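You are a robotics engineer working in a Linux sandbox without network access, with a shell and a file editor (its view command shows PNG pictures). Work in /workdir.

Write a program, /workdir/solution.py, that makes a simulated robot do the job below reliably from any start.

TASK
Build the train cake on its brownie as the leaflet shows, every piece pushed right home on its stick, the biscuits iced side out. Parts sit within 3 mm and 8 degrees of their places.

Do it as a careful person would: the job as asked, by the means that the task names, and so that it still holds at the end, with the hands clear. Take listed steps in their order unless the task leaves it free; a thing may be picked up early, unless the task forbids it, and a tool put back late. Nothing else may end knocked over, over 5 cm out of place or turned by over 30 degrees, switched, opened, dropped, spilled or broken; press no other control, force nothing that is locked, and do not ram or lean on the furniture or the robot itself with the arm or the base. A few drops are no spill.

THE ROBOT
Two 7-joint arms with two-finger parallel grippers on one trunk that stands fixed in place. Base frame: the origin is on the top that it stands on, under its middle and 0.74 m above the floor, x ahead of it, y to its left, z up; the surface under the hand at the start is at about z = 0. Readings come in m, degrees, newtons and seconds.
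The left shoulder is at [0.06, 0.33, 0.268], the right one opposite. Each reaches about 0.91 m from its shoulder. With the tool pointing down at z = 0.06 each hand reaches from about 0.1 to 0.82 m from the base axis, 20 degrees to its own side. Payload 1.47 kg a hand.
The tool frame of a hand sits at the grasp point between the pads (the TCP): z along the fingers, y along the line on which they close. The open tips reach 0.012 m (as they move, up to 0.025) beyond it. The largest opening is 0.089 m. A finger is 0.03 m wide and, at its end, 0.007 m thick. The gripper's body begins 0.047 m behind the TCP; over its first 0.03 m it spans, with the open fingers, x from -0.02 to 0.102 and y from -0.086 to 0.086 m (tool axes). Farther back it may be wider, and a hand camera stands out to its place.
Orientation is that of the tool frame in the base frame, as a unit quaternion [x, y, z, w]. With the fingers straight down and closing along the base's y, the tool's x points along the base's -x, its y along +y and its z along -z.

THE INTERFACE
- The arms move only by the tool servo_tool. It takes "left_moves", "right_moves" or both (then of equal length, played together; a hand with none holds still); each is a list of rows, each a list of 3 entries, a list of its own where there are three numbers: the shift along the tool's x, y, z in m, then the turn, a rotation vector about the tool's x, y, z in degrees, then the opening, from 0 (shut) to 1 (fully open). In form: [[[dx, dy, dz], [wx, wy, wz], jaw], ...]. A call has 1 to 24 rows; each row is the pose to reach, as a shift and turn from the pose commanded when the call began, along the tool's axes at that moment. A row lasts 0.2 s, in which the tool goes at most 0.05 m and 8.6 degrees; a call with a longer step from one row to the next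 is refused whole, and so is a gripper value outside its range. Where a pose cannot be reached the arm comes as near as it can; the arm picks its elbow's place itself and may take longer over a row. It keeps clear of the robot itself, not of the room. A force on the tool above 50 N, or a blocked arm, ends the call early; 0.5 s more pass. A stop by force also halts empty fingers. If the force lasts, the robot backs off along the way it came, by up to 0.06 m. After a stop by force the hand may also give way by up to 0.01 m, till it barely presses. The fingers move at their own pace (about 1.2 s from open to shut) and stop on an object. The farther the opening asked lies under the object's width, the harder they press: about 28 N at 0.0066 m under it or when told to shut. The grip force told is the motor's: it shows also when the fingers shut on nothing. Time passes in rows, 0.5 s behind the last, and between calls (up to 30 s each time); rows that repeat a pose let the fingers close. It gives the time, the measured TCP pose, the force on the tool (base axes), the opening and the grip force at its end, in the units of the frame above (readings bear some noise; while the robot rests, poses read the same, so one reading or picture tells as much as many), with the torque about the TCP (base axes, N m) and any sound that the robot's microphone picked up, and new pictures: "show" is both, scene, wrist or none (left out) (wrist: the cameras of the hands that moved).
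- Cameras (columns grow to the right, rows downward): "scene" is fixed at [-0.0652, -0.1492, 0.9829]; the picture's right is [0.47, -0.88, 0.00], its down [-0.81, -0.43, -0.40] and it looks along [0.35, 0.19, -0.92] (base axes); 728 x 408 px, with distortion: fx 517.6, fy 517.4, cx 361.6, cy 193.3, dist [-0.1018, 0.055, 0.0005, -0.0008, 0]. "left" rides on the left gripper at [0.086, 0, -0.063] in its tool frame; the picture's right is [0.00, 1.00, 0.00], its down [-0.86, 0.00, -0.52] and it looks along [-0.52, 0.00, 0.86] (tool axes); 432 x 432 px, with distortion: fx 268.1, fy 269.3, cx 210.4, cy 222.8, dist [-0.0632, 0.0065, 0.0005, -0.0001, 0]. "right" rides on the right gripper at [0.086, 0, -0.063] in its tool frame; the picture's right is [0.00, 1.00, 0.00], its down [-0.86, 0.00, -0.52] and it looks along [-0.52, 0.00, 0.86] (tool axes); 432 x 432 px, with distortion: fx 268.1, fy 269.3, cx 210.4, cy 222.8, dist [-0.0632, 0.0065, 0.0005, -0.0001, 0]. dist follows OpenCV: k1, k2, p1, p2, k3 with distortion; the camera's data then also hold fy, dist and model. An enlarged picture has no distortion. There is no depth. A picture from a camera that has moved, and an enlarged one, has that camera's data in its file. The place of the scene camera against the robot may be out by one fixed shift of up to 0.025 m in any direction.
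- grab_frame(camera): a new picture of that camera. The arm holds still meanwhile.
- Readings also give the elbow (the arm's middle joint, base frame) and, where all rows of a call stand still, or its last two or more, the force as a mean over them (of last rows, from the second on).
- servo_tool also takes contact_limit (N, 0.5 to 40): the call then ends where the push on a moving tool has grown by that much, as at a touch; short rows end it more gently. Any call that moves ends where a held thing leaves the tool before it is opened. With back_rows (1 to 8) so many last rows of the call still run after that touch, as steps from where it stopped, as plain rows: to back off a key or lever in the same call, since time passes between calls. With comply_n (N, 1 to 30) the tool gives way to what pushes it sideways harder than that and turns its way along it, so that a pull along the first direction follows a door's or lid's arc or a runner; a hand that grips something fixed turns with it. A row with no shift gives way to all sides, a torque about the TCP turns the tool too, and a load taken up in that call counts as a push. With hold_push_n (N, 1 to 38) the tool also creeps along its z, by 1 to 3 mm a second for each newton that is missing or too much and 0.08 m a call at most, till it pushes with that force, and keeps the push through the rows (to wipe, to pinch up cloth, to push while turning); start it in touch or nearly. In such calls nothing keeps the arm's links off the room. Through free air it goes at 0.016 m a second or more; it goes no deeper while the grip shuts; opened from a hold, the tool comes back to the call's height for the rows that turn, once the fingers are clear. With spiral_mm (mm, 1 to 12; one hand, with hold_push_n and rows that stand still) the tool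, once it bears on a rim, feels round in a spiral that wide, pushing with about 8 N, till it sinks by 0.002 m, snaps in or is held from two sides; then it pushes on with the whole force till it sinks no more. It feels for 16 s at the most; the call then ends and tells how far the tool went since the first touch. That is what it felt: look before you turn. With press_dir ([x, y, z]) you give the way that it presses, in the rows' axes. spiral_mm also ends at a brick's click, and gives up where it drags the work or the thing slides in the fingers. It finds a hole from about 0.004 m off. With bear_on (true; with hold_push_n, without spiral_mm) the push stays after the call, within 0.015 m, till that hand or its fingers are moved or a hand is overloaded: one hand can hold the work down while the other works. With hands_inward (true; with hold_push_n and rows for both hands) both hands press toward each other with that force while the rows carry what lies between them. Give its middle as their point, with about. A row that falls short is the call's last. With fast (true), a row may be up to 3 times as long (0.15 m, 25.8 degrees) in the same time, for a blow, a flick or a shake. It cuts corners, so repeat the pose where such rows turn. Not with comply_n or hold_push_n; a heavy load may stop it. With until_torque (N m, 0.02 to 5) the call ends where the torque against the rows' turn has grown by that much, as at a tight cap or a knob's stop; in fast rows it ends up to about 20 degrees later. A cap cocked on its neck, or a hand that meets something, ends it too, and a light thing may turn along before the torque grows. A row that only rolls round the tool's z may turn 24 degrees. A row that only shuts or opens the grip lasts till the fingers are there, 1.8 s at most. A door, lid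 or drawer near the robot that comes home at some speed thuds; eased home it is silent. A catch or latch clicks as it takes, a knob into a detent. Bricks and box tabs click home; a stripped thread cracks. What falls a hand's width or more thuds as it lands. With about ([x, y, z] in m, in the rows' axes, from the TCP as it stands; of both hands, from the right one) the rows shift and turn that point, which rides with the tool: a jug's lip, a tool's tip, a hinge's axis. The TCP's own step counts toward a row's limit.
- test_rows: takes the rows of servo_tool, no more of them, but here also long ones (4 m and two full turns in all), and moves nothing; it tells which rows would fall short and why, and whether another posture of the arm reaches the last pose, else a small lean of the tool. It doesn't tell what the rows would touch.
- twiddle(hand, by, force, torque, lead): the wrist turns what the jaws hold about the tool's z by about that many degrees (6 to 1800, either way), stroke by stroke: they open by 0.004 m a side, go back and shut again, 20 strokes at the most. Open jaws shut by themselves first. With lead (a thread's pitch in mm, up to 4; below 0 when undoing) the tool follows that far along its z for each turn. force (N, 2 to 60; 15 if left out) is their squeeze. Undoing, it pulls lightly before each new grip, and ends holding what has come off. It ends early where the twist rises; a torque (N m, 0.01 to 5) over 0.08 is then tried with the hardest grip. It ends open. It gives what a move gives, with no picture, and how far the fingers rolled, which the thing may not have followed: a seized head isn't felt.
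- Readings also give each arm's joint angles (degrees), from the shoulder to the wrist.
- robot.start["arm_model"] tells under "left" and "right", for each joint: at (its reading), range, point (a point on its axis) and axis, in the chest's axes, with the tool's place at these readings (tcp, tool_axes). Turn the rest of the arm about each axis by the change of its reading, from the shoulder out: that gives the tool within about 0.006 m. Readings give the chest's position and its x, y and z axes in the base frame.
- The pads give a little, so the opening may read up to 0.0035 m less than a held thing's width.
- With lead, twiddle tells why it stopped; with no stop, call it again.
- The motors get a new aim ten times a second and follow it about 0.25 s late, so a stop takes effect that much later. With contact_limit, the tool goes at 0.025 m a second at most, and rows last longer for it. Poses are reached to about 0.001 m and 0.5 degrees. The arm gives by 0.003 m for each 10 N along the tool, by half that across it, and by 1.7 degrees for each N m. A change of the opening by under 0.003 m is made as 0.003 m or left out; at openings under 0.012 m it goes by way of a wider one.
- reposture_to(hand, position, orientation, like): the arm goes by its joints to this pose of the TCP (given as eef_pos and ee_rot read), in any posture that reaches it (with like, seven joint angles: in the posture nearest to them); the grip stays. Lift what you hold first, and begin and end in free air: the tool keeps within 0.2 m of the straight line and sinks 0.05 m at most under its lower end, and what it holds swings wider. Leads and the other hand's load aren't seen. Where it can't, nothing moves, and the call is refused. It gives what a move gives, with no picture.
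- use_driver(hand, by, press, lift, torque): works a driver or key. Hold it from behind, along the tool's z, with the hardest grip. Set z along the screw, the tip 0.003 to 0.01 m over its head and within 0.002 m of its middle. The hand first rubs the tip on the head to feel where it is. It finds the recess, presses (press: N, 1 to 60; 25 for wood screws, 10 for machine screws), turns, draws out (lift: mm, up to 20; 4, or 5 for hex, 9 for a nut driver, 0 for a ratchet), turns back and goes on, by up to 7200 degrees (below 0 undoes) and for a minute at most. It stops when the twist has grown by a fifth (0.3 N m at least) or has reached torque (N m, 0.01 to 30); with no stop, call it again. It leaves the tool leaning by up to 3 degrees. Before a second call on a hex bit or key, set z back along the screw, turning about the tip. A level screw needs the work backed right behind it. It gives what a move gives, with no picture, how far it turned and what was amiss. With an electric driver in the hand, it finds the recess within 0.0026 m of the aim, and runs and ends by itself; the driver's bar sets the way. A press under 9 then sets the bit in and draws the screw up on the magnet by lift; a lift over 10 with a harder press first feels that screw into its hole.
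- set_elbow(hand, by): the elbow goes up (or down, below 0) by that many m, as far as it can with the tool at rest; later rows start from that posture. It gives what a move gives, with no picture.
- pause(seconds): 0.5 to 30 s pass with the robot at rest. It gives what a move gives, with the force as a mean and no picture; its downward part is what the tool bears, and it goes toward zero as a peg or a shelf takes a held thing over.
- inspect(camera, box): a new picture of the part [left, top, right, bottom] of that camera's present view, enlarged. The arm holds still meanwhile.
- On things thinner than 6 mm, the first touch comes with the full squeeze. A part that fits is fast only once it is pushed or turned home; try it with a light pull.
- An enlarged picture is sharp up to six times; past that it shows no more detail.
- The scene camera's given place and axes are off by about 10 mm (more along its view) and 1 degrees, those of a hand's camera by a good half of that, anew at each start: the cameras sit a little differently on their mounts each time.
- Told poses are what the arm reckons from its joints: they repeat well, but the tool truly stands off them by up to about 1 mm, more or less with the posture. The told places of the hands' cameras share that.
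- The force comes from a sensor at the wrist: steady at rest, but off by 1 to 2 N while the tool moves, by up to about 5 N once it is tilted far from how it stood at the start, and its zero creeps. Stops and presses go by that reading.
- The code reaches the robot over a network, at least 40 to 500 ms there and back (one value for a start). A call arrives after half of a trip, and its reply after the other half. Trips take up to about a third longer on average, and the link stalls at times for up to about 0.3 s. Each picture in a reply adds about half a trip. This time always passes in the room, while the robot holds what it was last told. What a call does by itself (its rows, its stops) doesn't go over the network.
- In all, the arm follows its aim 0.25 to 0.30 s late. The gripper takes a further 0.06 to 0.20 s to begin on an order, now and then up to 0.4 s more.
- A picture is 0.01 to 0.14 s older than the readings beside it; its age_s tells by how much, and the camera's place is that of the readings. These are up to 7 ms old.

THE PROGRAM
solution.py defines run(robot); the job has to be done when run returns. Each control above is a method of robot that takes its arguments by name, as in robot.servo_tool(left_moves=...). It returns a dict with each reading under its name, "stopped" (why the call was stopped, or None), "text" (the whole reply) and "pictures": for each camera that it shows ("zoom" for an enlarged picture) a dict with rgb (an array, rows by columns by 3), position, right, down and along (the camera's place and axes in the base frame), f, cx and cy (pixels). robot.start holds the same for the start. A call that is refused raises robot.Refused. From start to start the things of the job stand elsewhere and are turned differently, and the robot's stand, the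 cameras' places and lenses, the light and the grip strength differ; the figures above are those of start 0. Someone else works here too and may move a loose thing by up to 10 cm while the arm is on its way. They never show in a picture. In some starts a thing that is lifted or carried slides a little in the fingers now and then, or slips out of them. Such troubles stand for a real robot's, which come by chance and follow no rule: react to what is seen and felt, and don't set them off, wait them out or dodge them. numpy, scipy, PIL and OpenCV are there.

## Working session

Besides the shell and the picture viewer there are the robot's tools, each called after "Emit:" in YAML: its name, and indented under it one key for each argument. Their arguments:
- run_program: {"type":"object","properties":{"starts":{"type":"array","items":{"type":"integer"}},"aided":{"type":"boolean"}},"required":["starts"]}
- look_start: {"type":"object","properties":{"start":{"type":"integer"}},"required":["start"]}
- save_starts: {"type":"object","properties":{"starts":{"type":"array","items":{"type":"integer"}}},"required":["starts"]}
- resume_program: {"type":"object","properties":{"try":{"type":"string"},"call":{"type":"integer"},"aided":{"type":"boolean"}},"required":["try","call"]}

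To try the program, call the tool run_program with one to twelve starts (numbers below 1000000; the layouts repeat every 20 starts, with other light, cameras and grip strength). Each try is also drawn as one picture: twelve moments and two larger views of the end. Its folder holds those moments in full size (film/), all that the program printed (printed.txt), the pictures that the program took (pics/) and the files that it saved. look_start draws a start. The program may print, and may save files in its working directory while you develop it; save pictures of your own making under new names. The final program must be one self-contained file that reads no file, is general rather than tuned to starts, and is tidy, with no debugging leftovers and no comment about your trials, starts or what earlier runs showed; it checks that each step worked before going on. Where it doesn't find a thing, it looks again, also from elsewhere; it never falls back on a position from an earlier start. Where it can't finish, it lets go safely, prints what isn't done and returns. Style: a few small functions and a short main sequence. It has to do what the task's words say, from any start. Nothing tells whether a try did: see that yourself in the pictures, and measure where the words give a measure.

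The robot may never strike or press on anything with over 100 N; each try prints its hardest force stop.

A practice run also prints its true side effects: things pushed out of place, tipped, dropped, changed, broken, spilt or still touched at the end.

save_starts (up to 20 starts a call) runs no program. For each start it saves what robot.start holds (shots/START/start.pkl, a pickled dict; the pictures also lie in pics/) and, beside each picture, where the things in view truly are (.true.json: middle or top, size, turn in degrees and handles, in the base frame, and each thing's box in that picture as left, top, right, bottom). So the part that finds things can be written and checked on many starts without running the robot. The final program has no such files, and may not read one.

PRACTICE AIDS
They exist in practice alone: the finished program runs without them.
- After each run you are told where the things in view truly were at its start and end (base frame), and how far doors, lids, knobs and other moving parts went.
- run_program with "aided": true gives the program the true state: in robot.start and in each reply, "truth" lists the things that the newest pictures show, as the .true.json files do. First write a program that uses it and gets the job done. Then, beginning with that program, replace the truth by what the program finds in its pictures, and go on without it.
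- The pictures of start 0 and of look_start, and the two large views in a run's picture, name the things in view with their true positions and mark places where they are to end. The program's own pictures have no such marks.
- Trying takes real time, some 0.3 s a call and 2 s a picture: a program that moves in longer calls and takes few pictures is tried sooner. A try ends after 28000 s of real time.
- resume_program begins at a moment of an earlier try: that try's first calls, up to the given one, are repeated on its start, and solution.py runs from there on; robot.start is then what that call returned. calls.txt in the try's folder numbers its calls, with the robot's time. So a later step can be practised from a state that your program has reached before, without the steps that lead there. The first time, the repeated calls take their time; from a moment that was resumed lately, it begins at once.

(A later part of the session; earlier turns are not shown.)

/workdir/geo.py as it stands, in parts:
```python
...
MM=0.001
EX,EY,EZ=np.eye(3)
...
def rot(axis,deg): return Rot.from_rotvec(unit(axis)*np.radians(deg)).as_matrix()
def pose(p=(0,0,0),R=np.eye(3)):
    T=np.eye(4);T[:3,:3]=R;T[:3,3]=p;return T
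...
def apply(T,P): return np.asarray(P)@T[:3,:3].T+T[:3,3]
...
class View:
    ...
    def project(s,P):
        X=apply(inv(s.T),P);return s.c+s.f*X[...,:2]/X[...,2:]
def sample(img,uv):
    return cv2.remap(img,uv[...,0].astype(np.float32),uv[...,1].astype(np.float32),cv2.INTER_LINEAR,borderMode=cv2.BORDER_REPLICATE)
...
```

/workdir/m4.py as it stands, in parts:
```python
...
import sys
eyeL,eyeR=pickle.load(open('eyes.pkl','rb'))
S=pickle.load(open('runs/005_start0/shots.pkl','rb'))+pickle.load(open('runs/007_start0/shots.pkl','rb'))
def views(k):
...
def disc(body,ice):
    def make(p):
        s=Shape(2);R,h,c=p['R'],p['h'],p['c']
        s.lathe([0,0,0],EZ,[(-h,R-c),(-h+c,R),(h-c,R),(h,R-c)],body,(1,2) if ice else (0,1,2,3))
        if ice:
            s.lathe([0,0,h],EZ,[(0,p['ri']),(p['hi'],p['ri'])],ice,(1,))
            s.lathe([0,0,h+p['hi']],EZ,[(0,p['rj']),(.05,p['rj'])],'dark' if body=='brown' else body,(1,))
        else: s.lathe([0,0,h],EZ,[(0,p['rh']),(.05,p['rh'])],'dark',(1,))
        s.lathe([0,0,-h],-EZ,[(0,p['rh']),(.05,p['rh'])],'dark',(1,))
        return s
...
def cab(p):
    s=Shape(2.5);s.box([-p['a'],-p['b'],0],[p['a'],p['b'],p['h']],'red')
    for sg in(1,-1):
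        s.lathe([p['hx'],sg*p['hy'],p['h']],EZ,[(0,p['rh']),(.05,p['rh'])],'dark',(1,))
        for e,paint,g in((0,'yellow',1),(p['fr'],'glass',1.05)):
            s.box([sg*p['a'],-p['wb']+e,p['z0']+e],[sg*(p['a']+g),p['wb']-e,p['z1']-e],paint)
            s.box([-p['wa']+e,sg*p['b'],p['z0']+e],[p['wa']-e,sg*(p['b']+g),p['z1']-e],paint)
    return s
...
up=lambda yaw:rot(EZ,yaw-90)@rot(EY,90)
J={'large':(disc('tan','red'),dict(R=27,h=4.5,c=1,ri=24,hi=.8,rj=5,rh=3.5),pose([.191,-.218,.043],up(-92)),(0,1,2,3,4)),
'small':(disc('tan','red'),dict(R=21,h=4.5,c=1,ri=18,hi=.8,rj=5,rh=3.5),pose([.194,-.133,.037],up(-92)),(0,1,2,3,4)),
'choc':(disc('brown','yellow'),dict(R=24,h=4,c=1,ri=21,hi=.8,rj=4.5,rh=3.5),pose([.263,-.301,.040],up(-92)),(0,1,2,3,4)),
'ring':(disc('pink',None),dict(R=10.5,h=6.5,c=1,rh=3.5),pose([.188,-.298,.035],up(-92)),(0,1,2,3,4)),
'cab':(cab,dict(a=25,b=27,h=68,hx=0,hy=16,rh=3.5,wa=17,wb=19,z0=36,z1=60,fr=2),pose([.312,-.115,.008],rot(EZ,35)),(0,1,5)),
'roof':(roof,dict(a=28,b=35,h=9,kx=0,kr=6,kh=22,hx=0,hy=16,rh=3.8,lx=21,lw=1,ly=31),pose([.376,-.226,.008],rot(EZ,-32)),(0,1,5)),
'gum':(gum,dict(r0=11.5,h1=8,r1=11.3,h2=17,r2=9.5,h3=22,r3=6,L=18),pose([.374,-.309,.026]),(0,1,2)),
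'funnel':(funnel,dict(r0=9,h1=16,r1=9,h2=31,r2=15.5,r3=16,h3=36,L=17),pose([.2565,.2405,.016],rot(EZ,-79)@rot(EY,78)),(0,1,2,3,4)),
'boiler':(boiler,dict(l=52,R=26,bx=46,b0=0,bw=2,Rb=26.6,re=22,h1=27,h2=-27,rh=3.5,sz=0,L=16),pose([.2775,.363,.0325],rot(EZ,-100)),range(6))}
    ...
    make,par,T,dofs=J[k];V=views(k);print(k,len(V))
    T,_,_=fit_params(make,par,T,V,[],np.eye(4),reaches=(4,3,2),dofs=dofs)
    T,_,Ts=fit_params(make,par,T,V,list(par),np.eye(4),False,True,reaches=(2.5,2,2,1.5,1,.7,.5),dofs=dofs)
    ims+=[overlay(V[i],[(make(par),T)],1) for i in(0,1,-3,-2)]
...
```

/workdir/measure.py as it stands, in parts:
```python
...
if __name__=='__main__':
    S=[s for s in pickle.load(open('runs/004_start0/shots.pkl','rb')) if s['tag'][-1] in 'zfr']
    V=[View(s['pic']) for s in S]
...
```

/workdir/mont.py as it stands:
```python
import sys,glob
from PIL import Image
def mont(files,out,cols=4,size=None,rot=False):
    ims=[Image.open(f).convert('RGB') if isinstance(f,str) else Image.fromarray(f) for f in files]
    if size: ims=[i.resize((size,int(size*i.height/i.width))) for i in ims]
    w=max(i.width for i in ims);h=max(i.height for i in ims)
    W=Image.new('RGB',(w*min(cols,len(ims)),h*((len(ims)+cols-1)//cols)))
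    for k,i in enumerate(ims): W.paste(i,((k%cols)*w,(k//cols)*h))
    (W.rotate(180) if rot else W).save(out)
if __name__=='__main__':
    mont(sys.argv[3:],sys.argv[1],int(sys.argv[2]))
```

View /workdir/v/b.png

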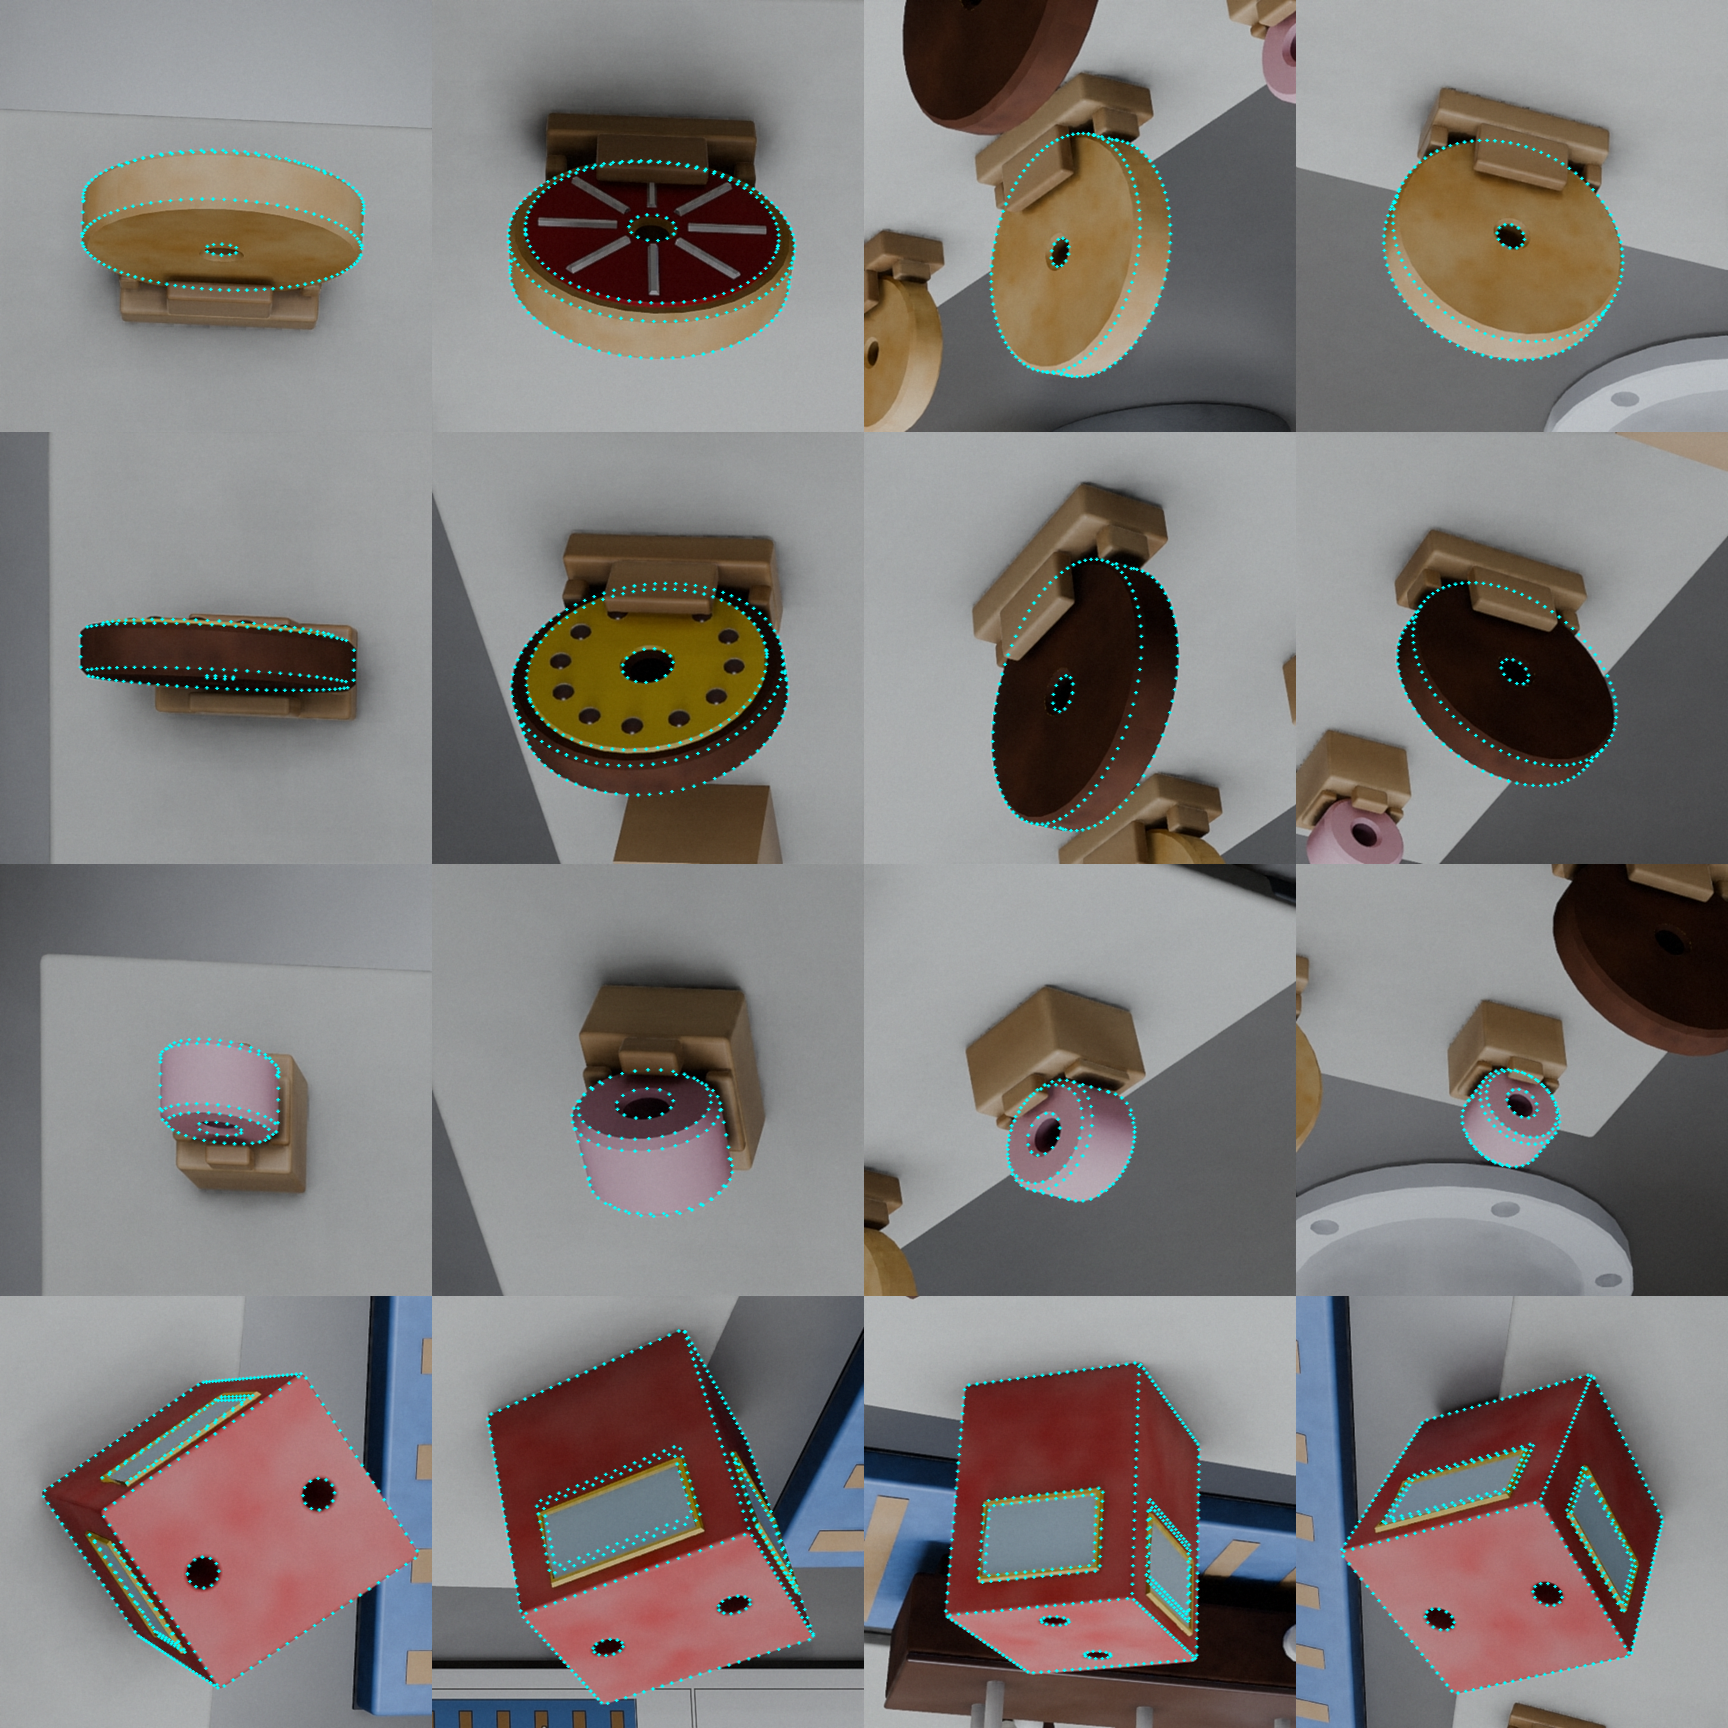

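View /workdir/v/c.png

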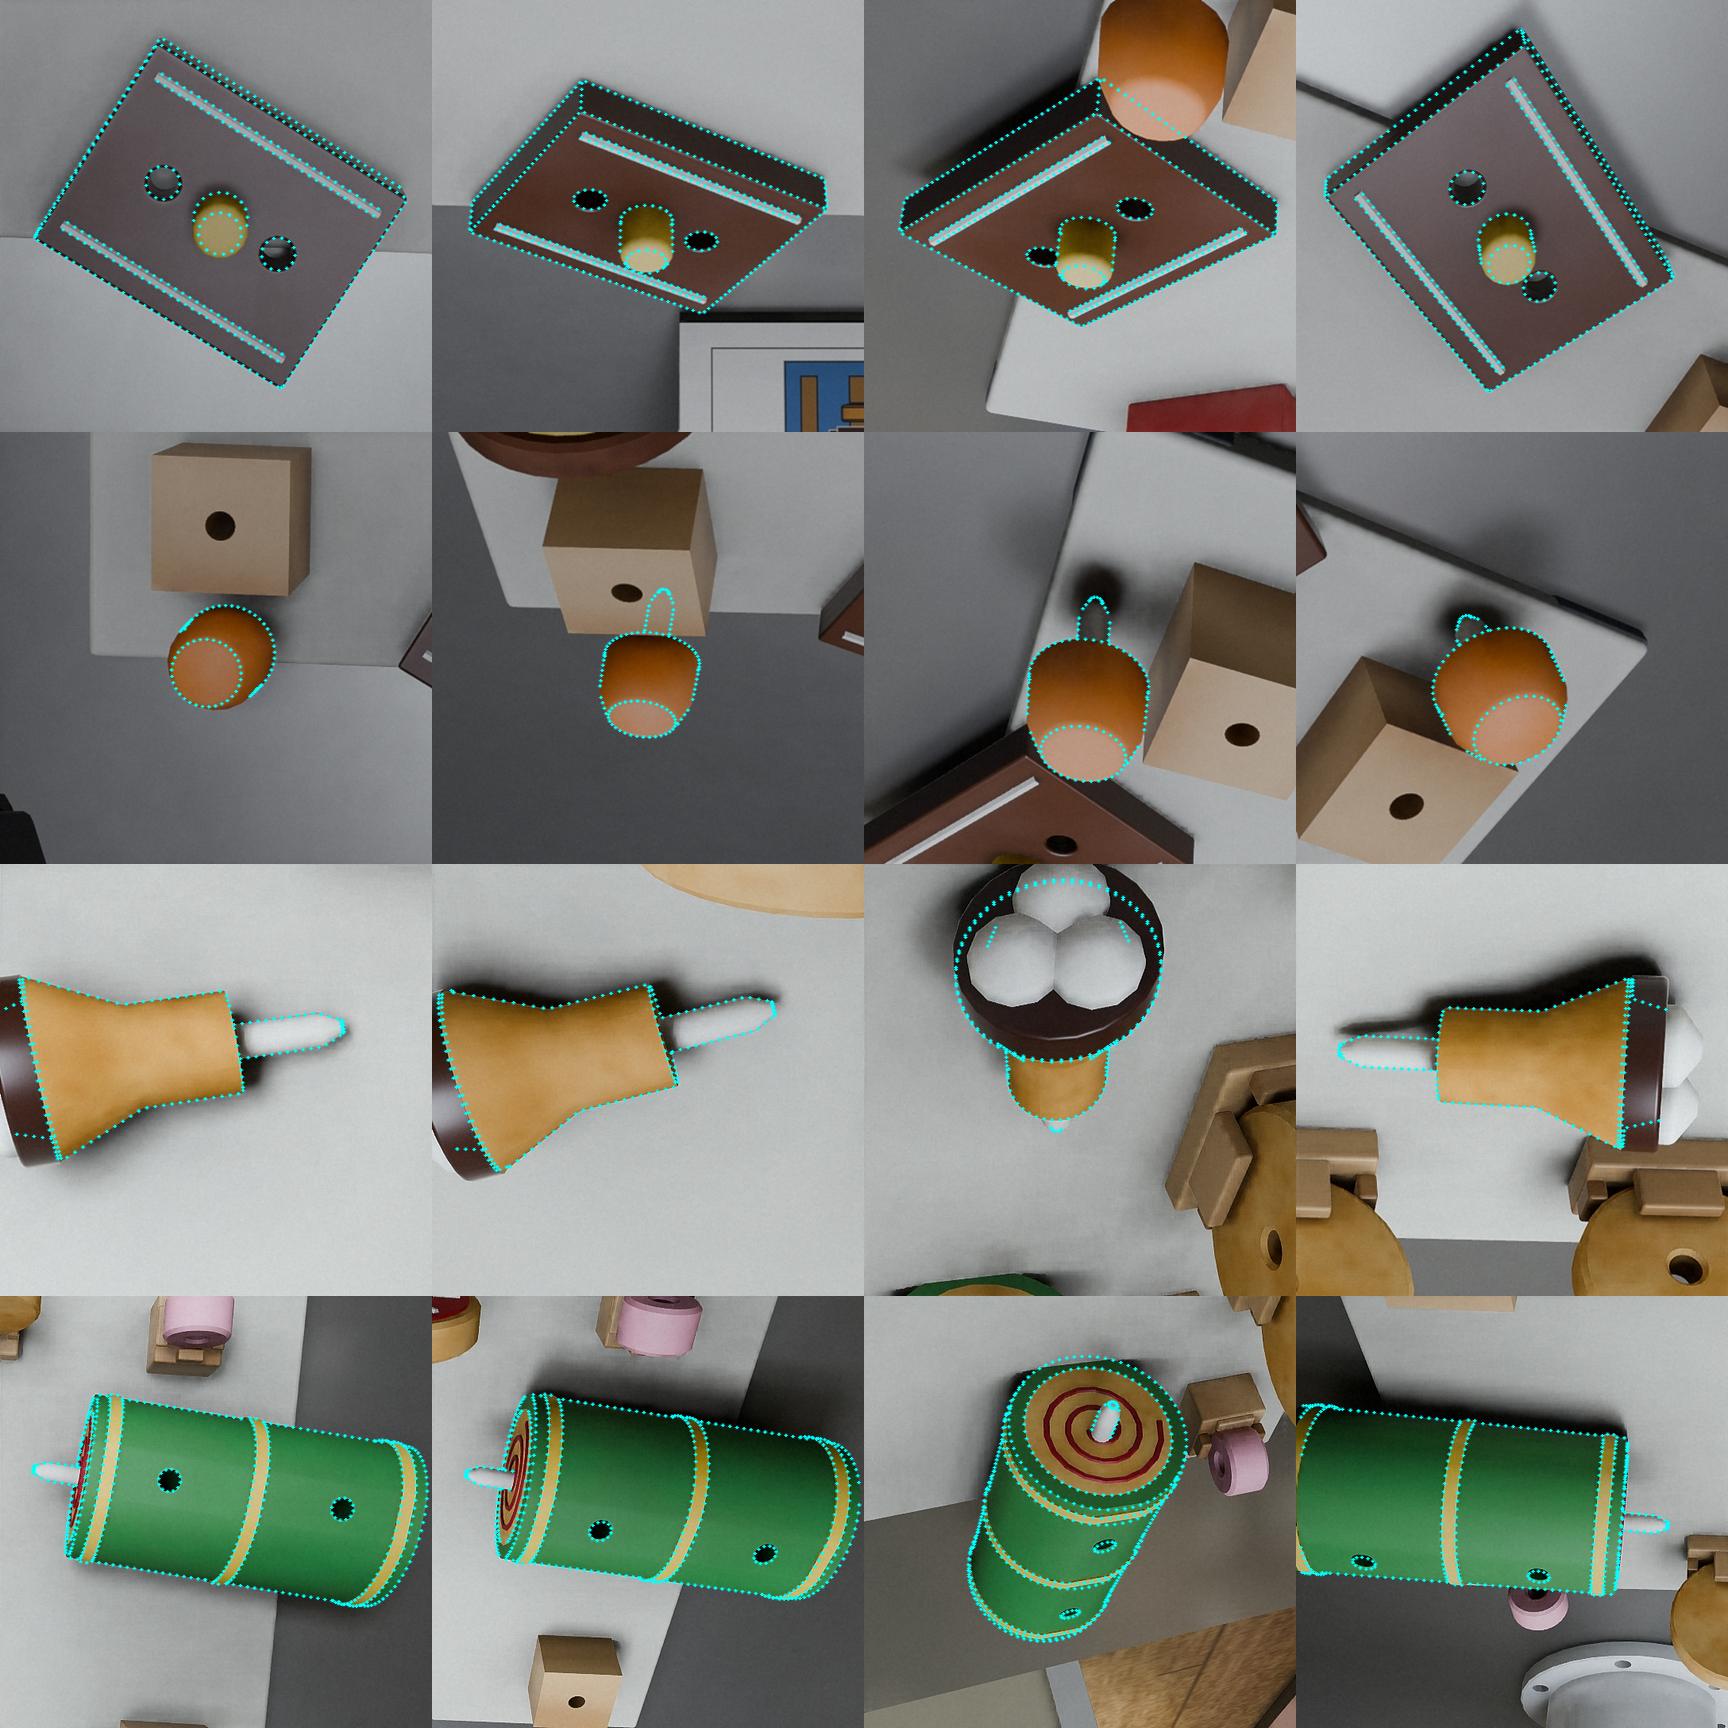

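```bash
cd /workdir; export OMP_NUM_THREADS=1 OPENBLAS_NUM_THREADS=1; python - <<'E'
s=open('m4.py').read()
s=s.replace("dict(R=27,h=4.5,c=1,ri=24,hi=.8,rj=5,rh=3.5)","dict(R=28,h=5,c=1.2,ri=24.5,hi=.7,rj=4.5,rh=3.3)").replace("dict(R=21,h=4.5,c=1,ri=18,hi=.8,rj=5,rh=3.5)","dict(R=22,h=5,c=1.2,ri=18.5,hi=.7,rj=4.5,rh=3.3)")
s=s.replace("dict(R=24,h=4,c=1,ri=21,hi=.8,rj=4.5,rh=3.5)","dict(R=25,h=4.5,c=1.2,ri=21.8,hi=.7,rj=4.5,rh=3.3)")
s=s.replace("(1,2) if ice else (0,1,2,3)","(0,1,2,3)")
s=s.replace("h2=31,r2=15.5,r3=16,h3=36,L=17","h2=34,r2=16,r3=16.2,h3=40,L=20").replace("h1=16,r1=9","h1=18,r1=9")
s=s.replace("r0=11.5,h1=8,r1=11.3,h2=17,r2=9.5,h3=22,r3=6,L=18),pose([.374,-.309,.026])","r0=11.5,h1=10,r1=11,h2=15.5,r2=9,h3=18,r3=6.5,L=20),pose([.373,-.3085,.028])")
s=s.replace("-p['wb']+e,p['z0']+e]","-p['wb']+e,p['z2']+e]").replace("p['wb']-e,p['z1']-e]","p['wb']-e,p['z3']-e]").replace("z0=36,z1=60","z0=36,z1=59,z2=40,z3=62")
s=s.replace("reaches=(2.5,2,2,1.5,1,.7,.5)","reaches=(1.2,1,.7,.5,.4,.4)").replace("reaches=(4,3,2)","reaches=(4,3,2,1.5,1)")
open('m4.py','w').write(s)
E
python m4.py large small choc cab gum funnel | grep -v median
cat > m5.py <<'E'
from measure import *
eyeL,eyeR=pickle.load(open('eyes.pkl','rb'))
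S=pickle.load(open('runs/005_start0/shots.pkl','rb'))+pickle.load(open('runs/007_start0/shots.pkl','rb'))
def get(tag):
    s=[s for s in S if s['tag']==tag][0];v=View(s['pic']);v.T=v.told@(eyeL if s['hand']=='left' else eyeR);return v
def ortho(v,T,xr,yr,res,step):
    xs=np.arange(*xr,res);ys=np.arange(yr[1],yr[0],-res)
    X,Y=np.meshgrid(xs,ys);im=sample(v.rgb,v.project(apply(T,np.stack([X,Y,0*X],-1)*MM)));im=(255*(im/255)**.7).astype(np.uint8)
    for x in range(xr[0],xr[1],step): c=int((x-xr[0])/res);im[::4,c]=(0,160,255);cv2.putText(im,str(x),(c+1,im.shape[0]-3),0,.35,(255,0,0))
    for y in range(yr[0]+step,yr[1],step): r=int((yr[1]-y)/res);im[r,::4]=(0,160,255);cv2.putText(im,str(y),(0,r-2),0,.35,(255,0,0))
    return im
A=np.array([[0,0,1],[1,0,0],[0,1,0.]])
ims=[ortho(get('large180_20'),pose([.1835,-.2175,0],rot(EZ,-2)@A),(-40,40),(0,80),.2,10),ortho(get('ring180_20'),pose([.177,-.297,0],rot(EZ,-2)@A),(-40,40),(0,80),.2,10),
 ortho(get('large180_-25'),pose([.1904,-.2177,.016],rot(EZ,88)),(-40,40),(-40,40),.2,10),ortho(get('ring180_-25'),pose([.1873,-.2974,.024],rot(EZ,88)),(-40,40),(-40,40),.2,10)]
mont(ims,'v/a.png',4)
ims=[ortho(get('board180_-25'),pose([.2705,-.2207,.032],rot(EZ,-2)),(-140,140),(-140,140),.6,20),ortho(get('board180_-25'),pose([.2705,-.2207,.008],rot(EZ,-2)),(-140,140),(-140,140),.6,20),ortho(get('lboard180_-25'),pose([.292,.2645,.033],rot(EZ,-4)),(-140,140),(-140,140),.6,20)]
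mont(ims,'v/b.png',3)
import json
from PIL import Image
pic=json.load(open('runs/003_start0/pics/'+sorted(f for f in __import__('os').listdir('runs/003_start0/pics') if f.endswith('left.json'))[-1]));pic['rgb']=np.array(Image.open('runs/003_start0/pics/'+sorted(f for f in __import__('os').listdir('runs/003_start0/pics') if f.endswith('left.png'))[-1]).convert('RGB'))
v=View(pic);v.T=v.told@eyeL
v2=View([s for s in pickle.load(open('runs/004_start0/shots.pkl','rb')) if s['tag']=='chassis180_15'][0]['pic']);v2.T=v2.told@eyeL
ims=[]
for vv in(v,v2):
    ims.append(ortho(vv,pose([.4425,-.007,0.002],rot(EZ,-90)@rot(EX,60)),(-240,240),(-20,340),.7,20))
mont(ims,'v/c.png',2)
mont(['v/a.png','v/b.png','v/c.png'],'v/d.png',1)
E
python m5.py
```

```text
large 6
{'R': 27.86, 'h': 5.03, 'c': 1.2, 'ri': 24.36, 'hi': 0.75, 'rj': 4.58, 'rh': 3.51}
small 6
{'R': 21.9, 'h': 5.03, 'c': 1.22, 'ri': 18.4, 'hi': 0.72, 'rj': 4.7, 'rh': 3.27}
choc 6
{'R': 24.8, 'h': 4.49, 'c': 1.19, 'ri': 21.88, 'hi': 0.15, 'rj': 4.52, 'rh': 4.32}
cab 6
{'a': 25.51, 'b': 27.74, 'h': 67.19, 'hx': -0.04, 'hy': 15.93, 'rh': 3.67, 'wa': 16.91, 'wb': 18.78, 'z0': 36.07, 'z1': 59.13, 'z2': 39.52, 'z3': 62.63, 'fr': 1.9}
gum 6
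{'r0': 11.32, 'h1': 10.33, 'r1': 10.92, 'h2': 16.19, 'r2': 8.5, 'h3': 17.12, 'r3': 7.87, 'L': 20.75}
funnel 5
{'r0': 8.97, 'h1': 18.06, 'r1': 9.03, 'h2': 33.94, 'r2': 15.97, 'r3': 16.1, 'h3': 40.24, 'L': 20.0}
```

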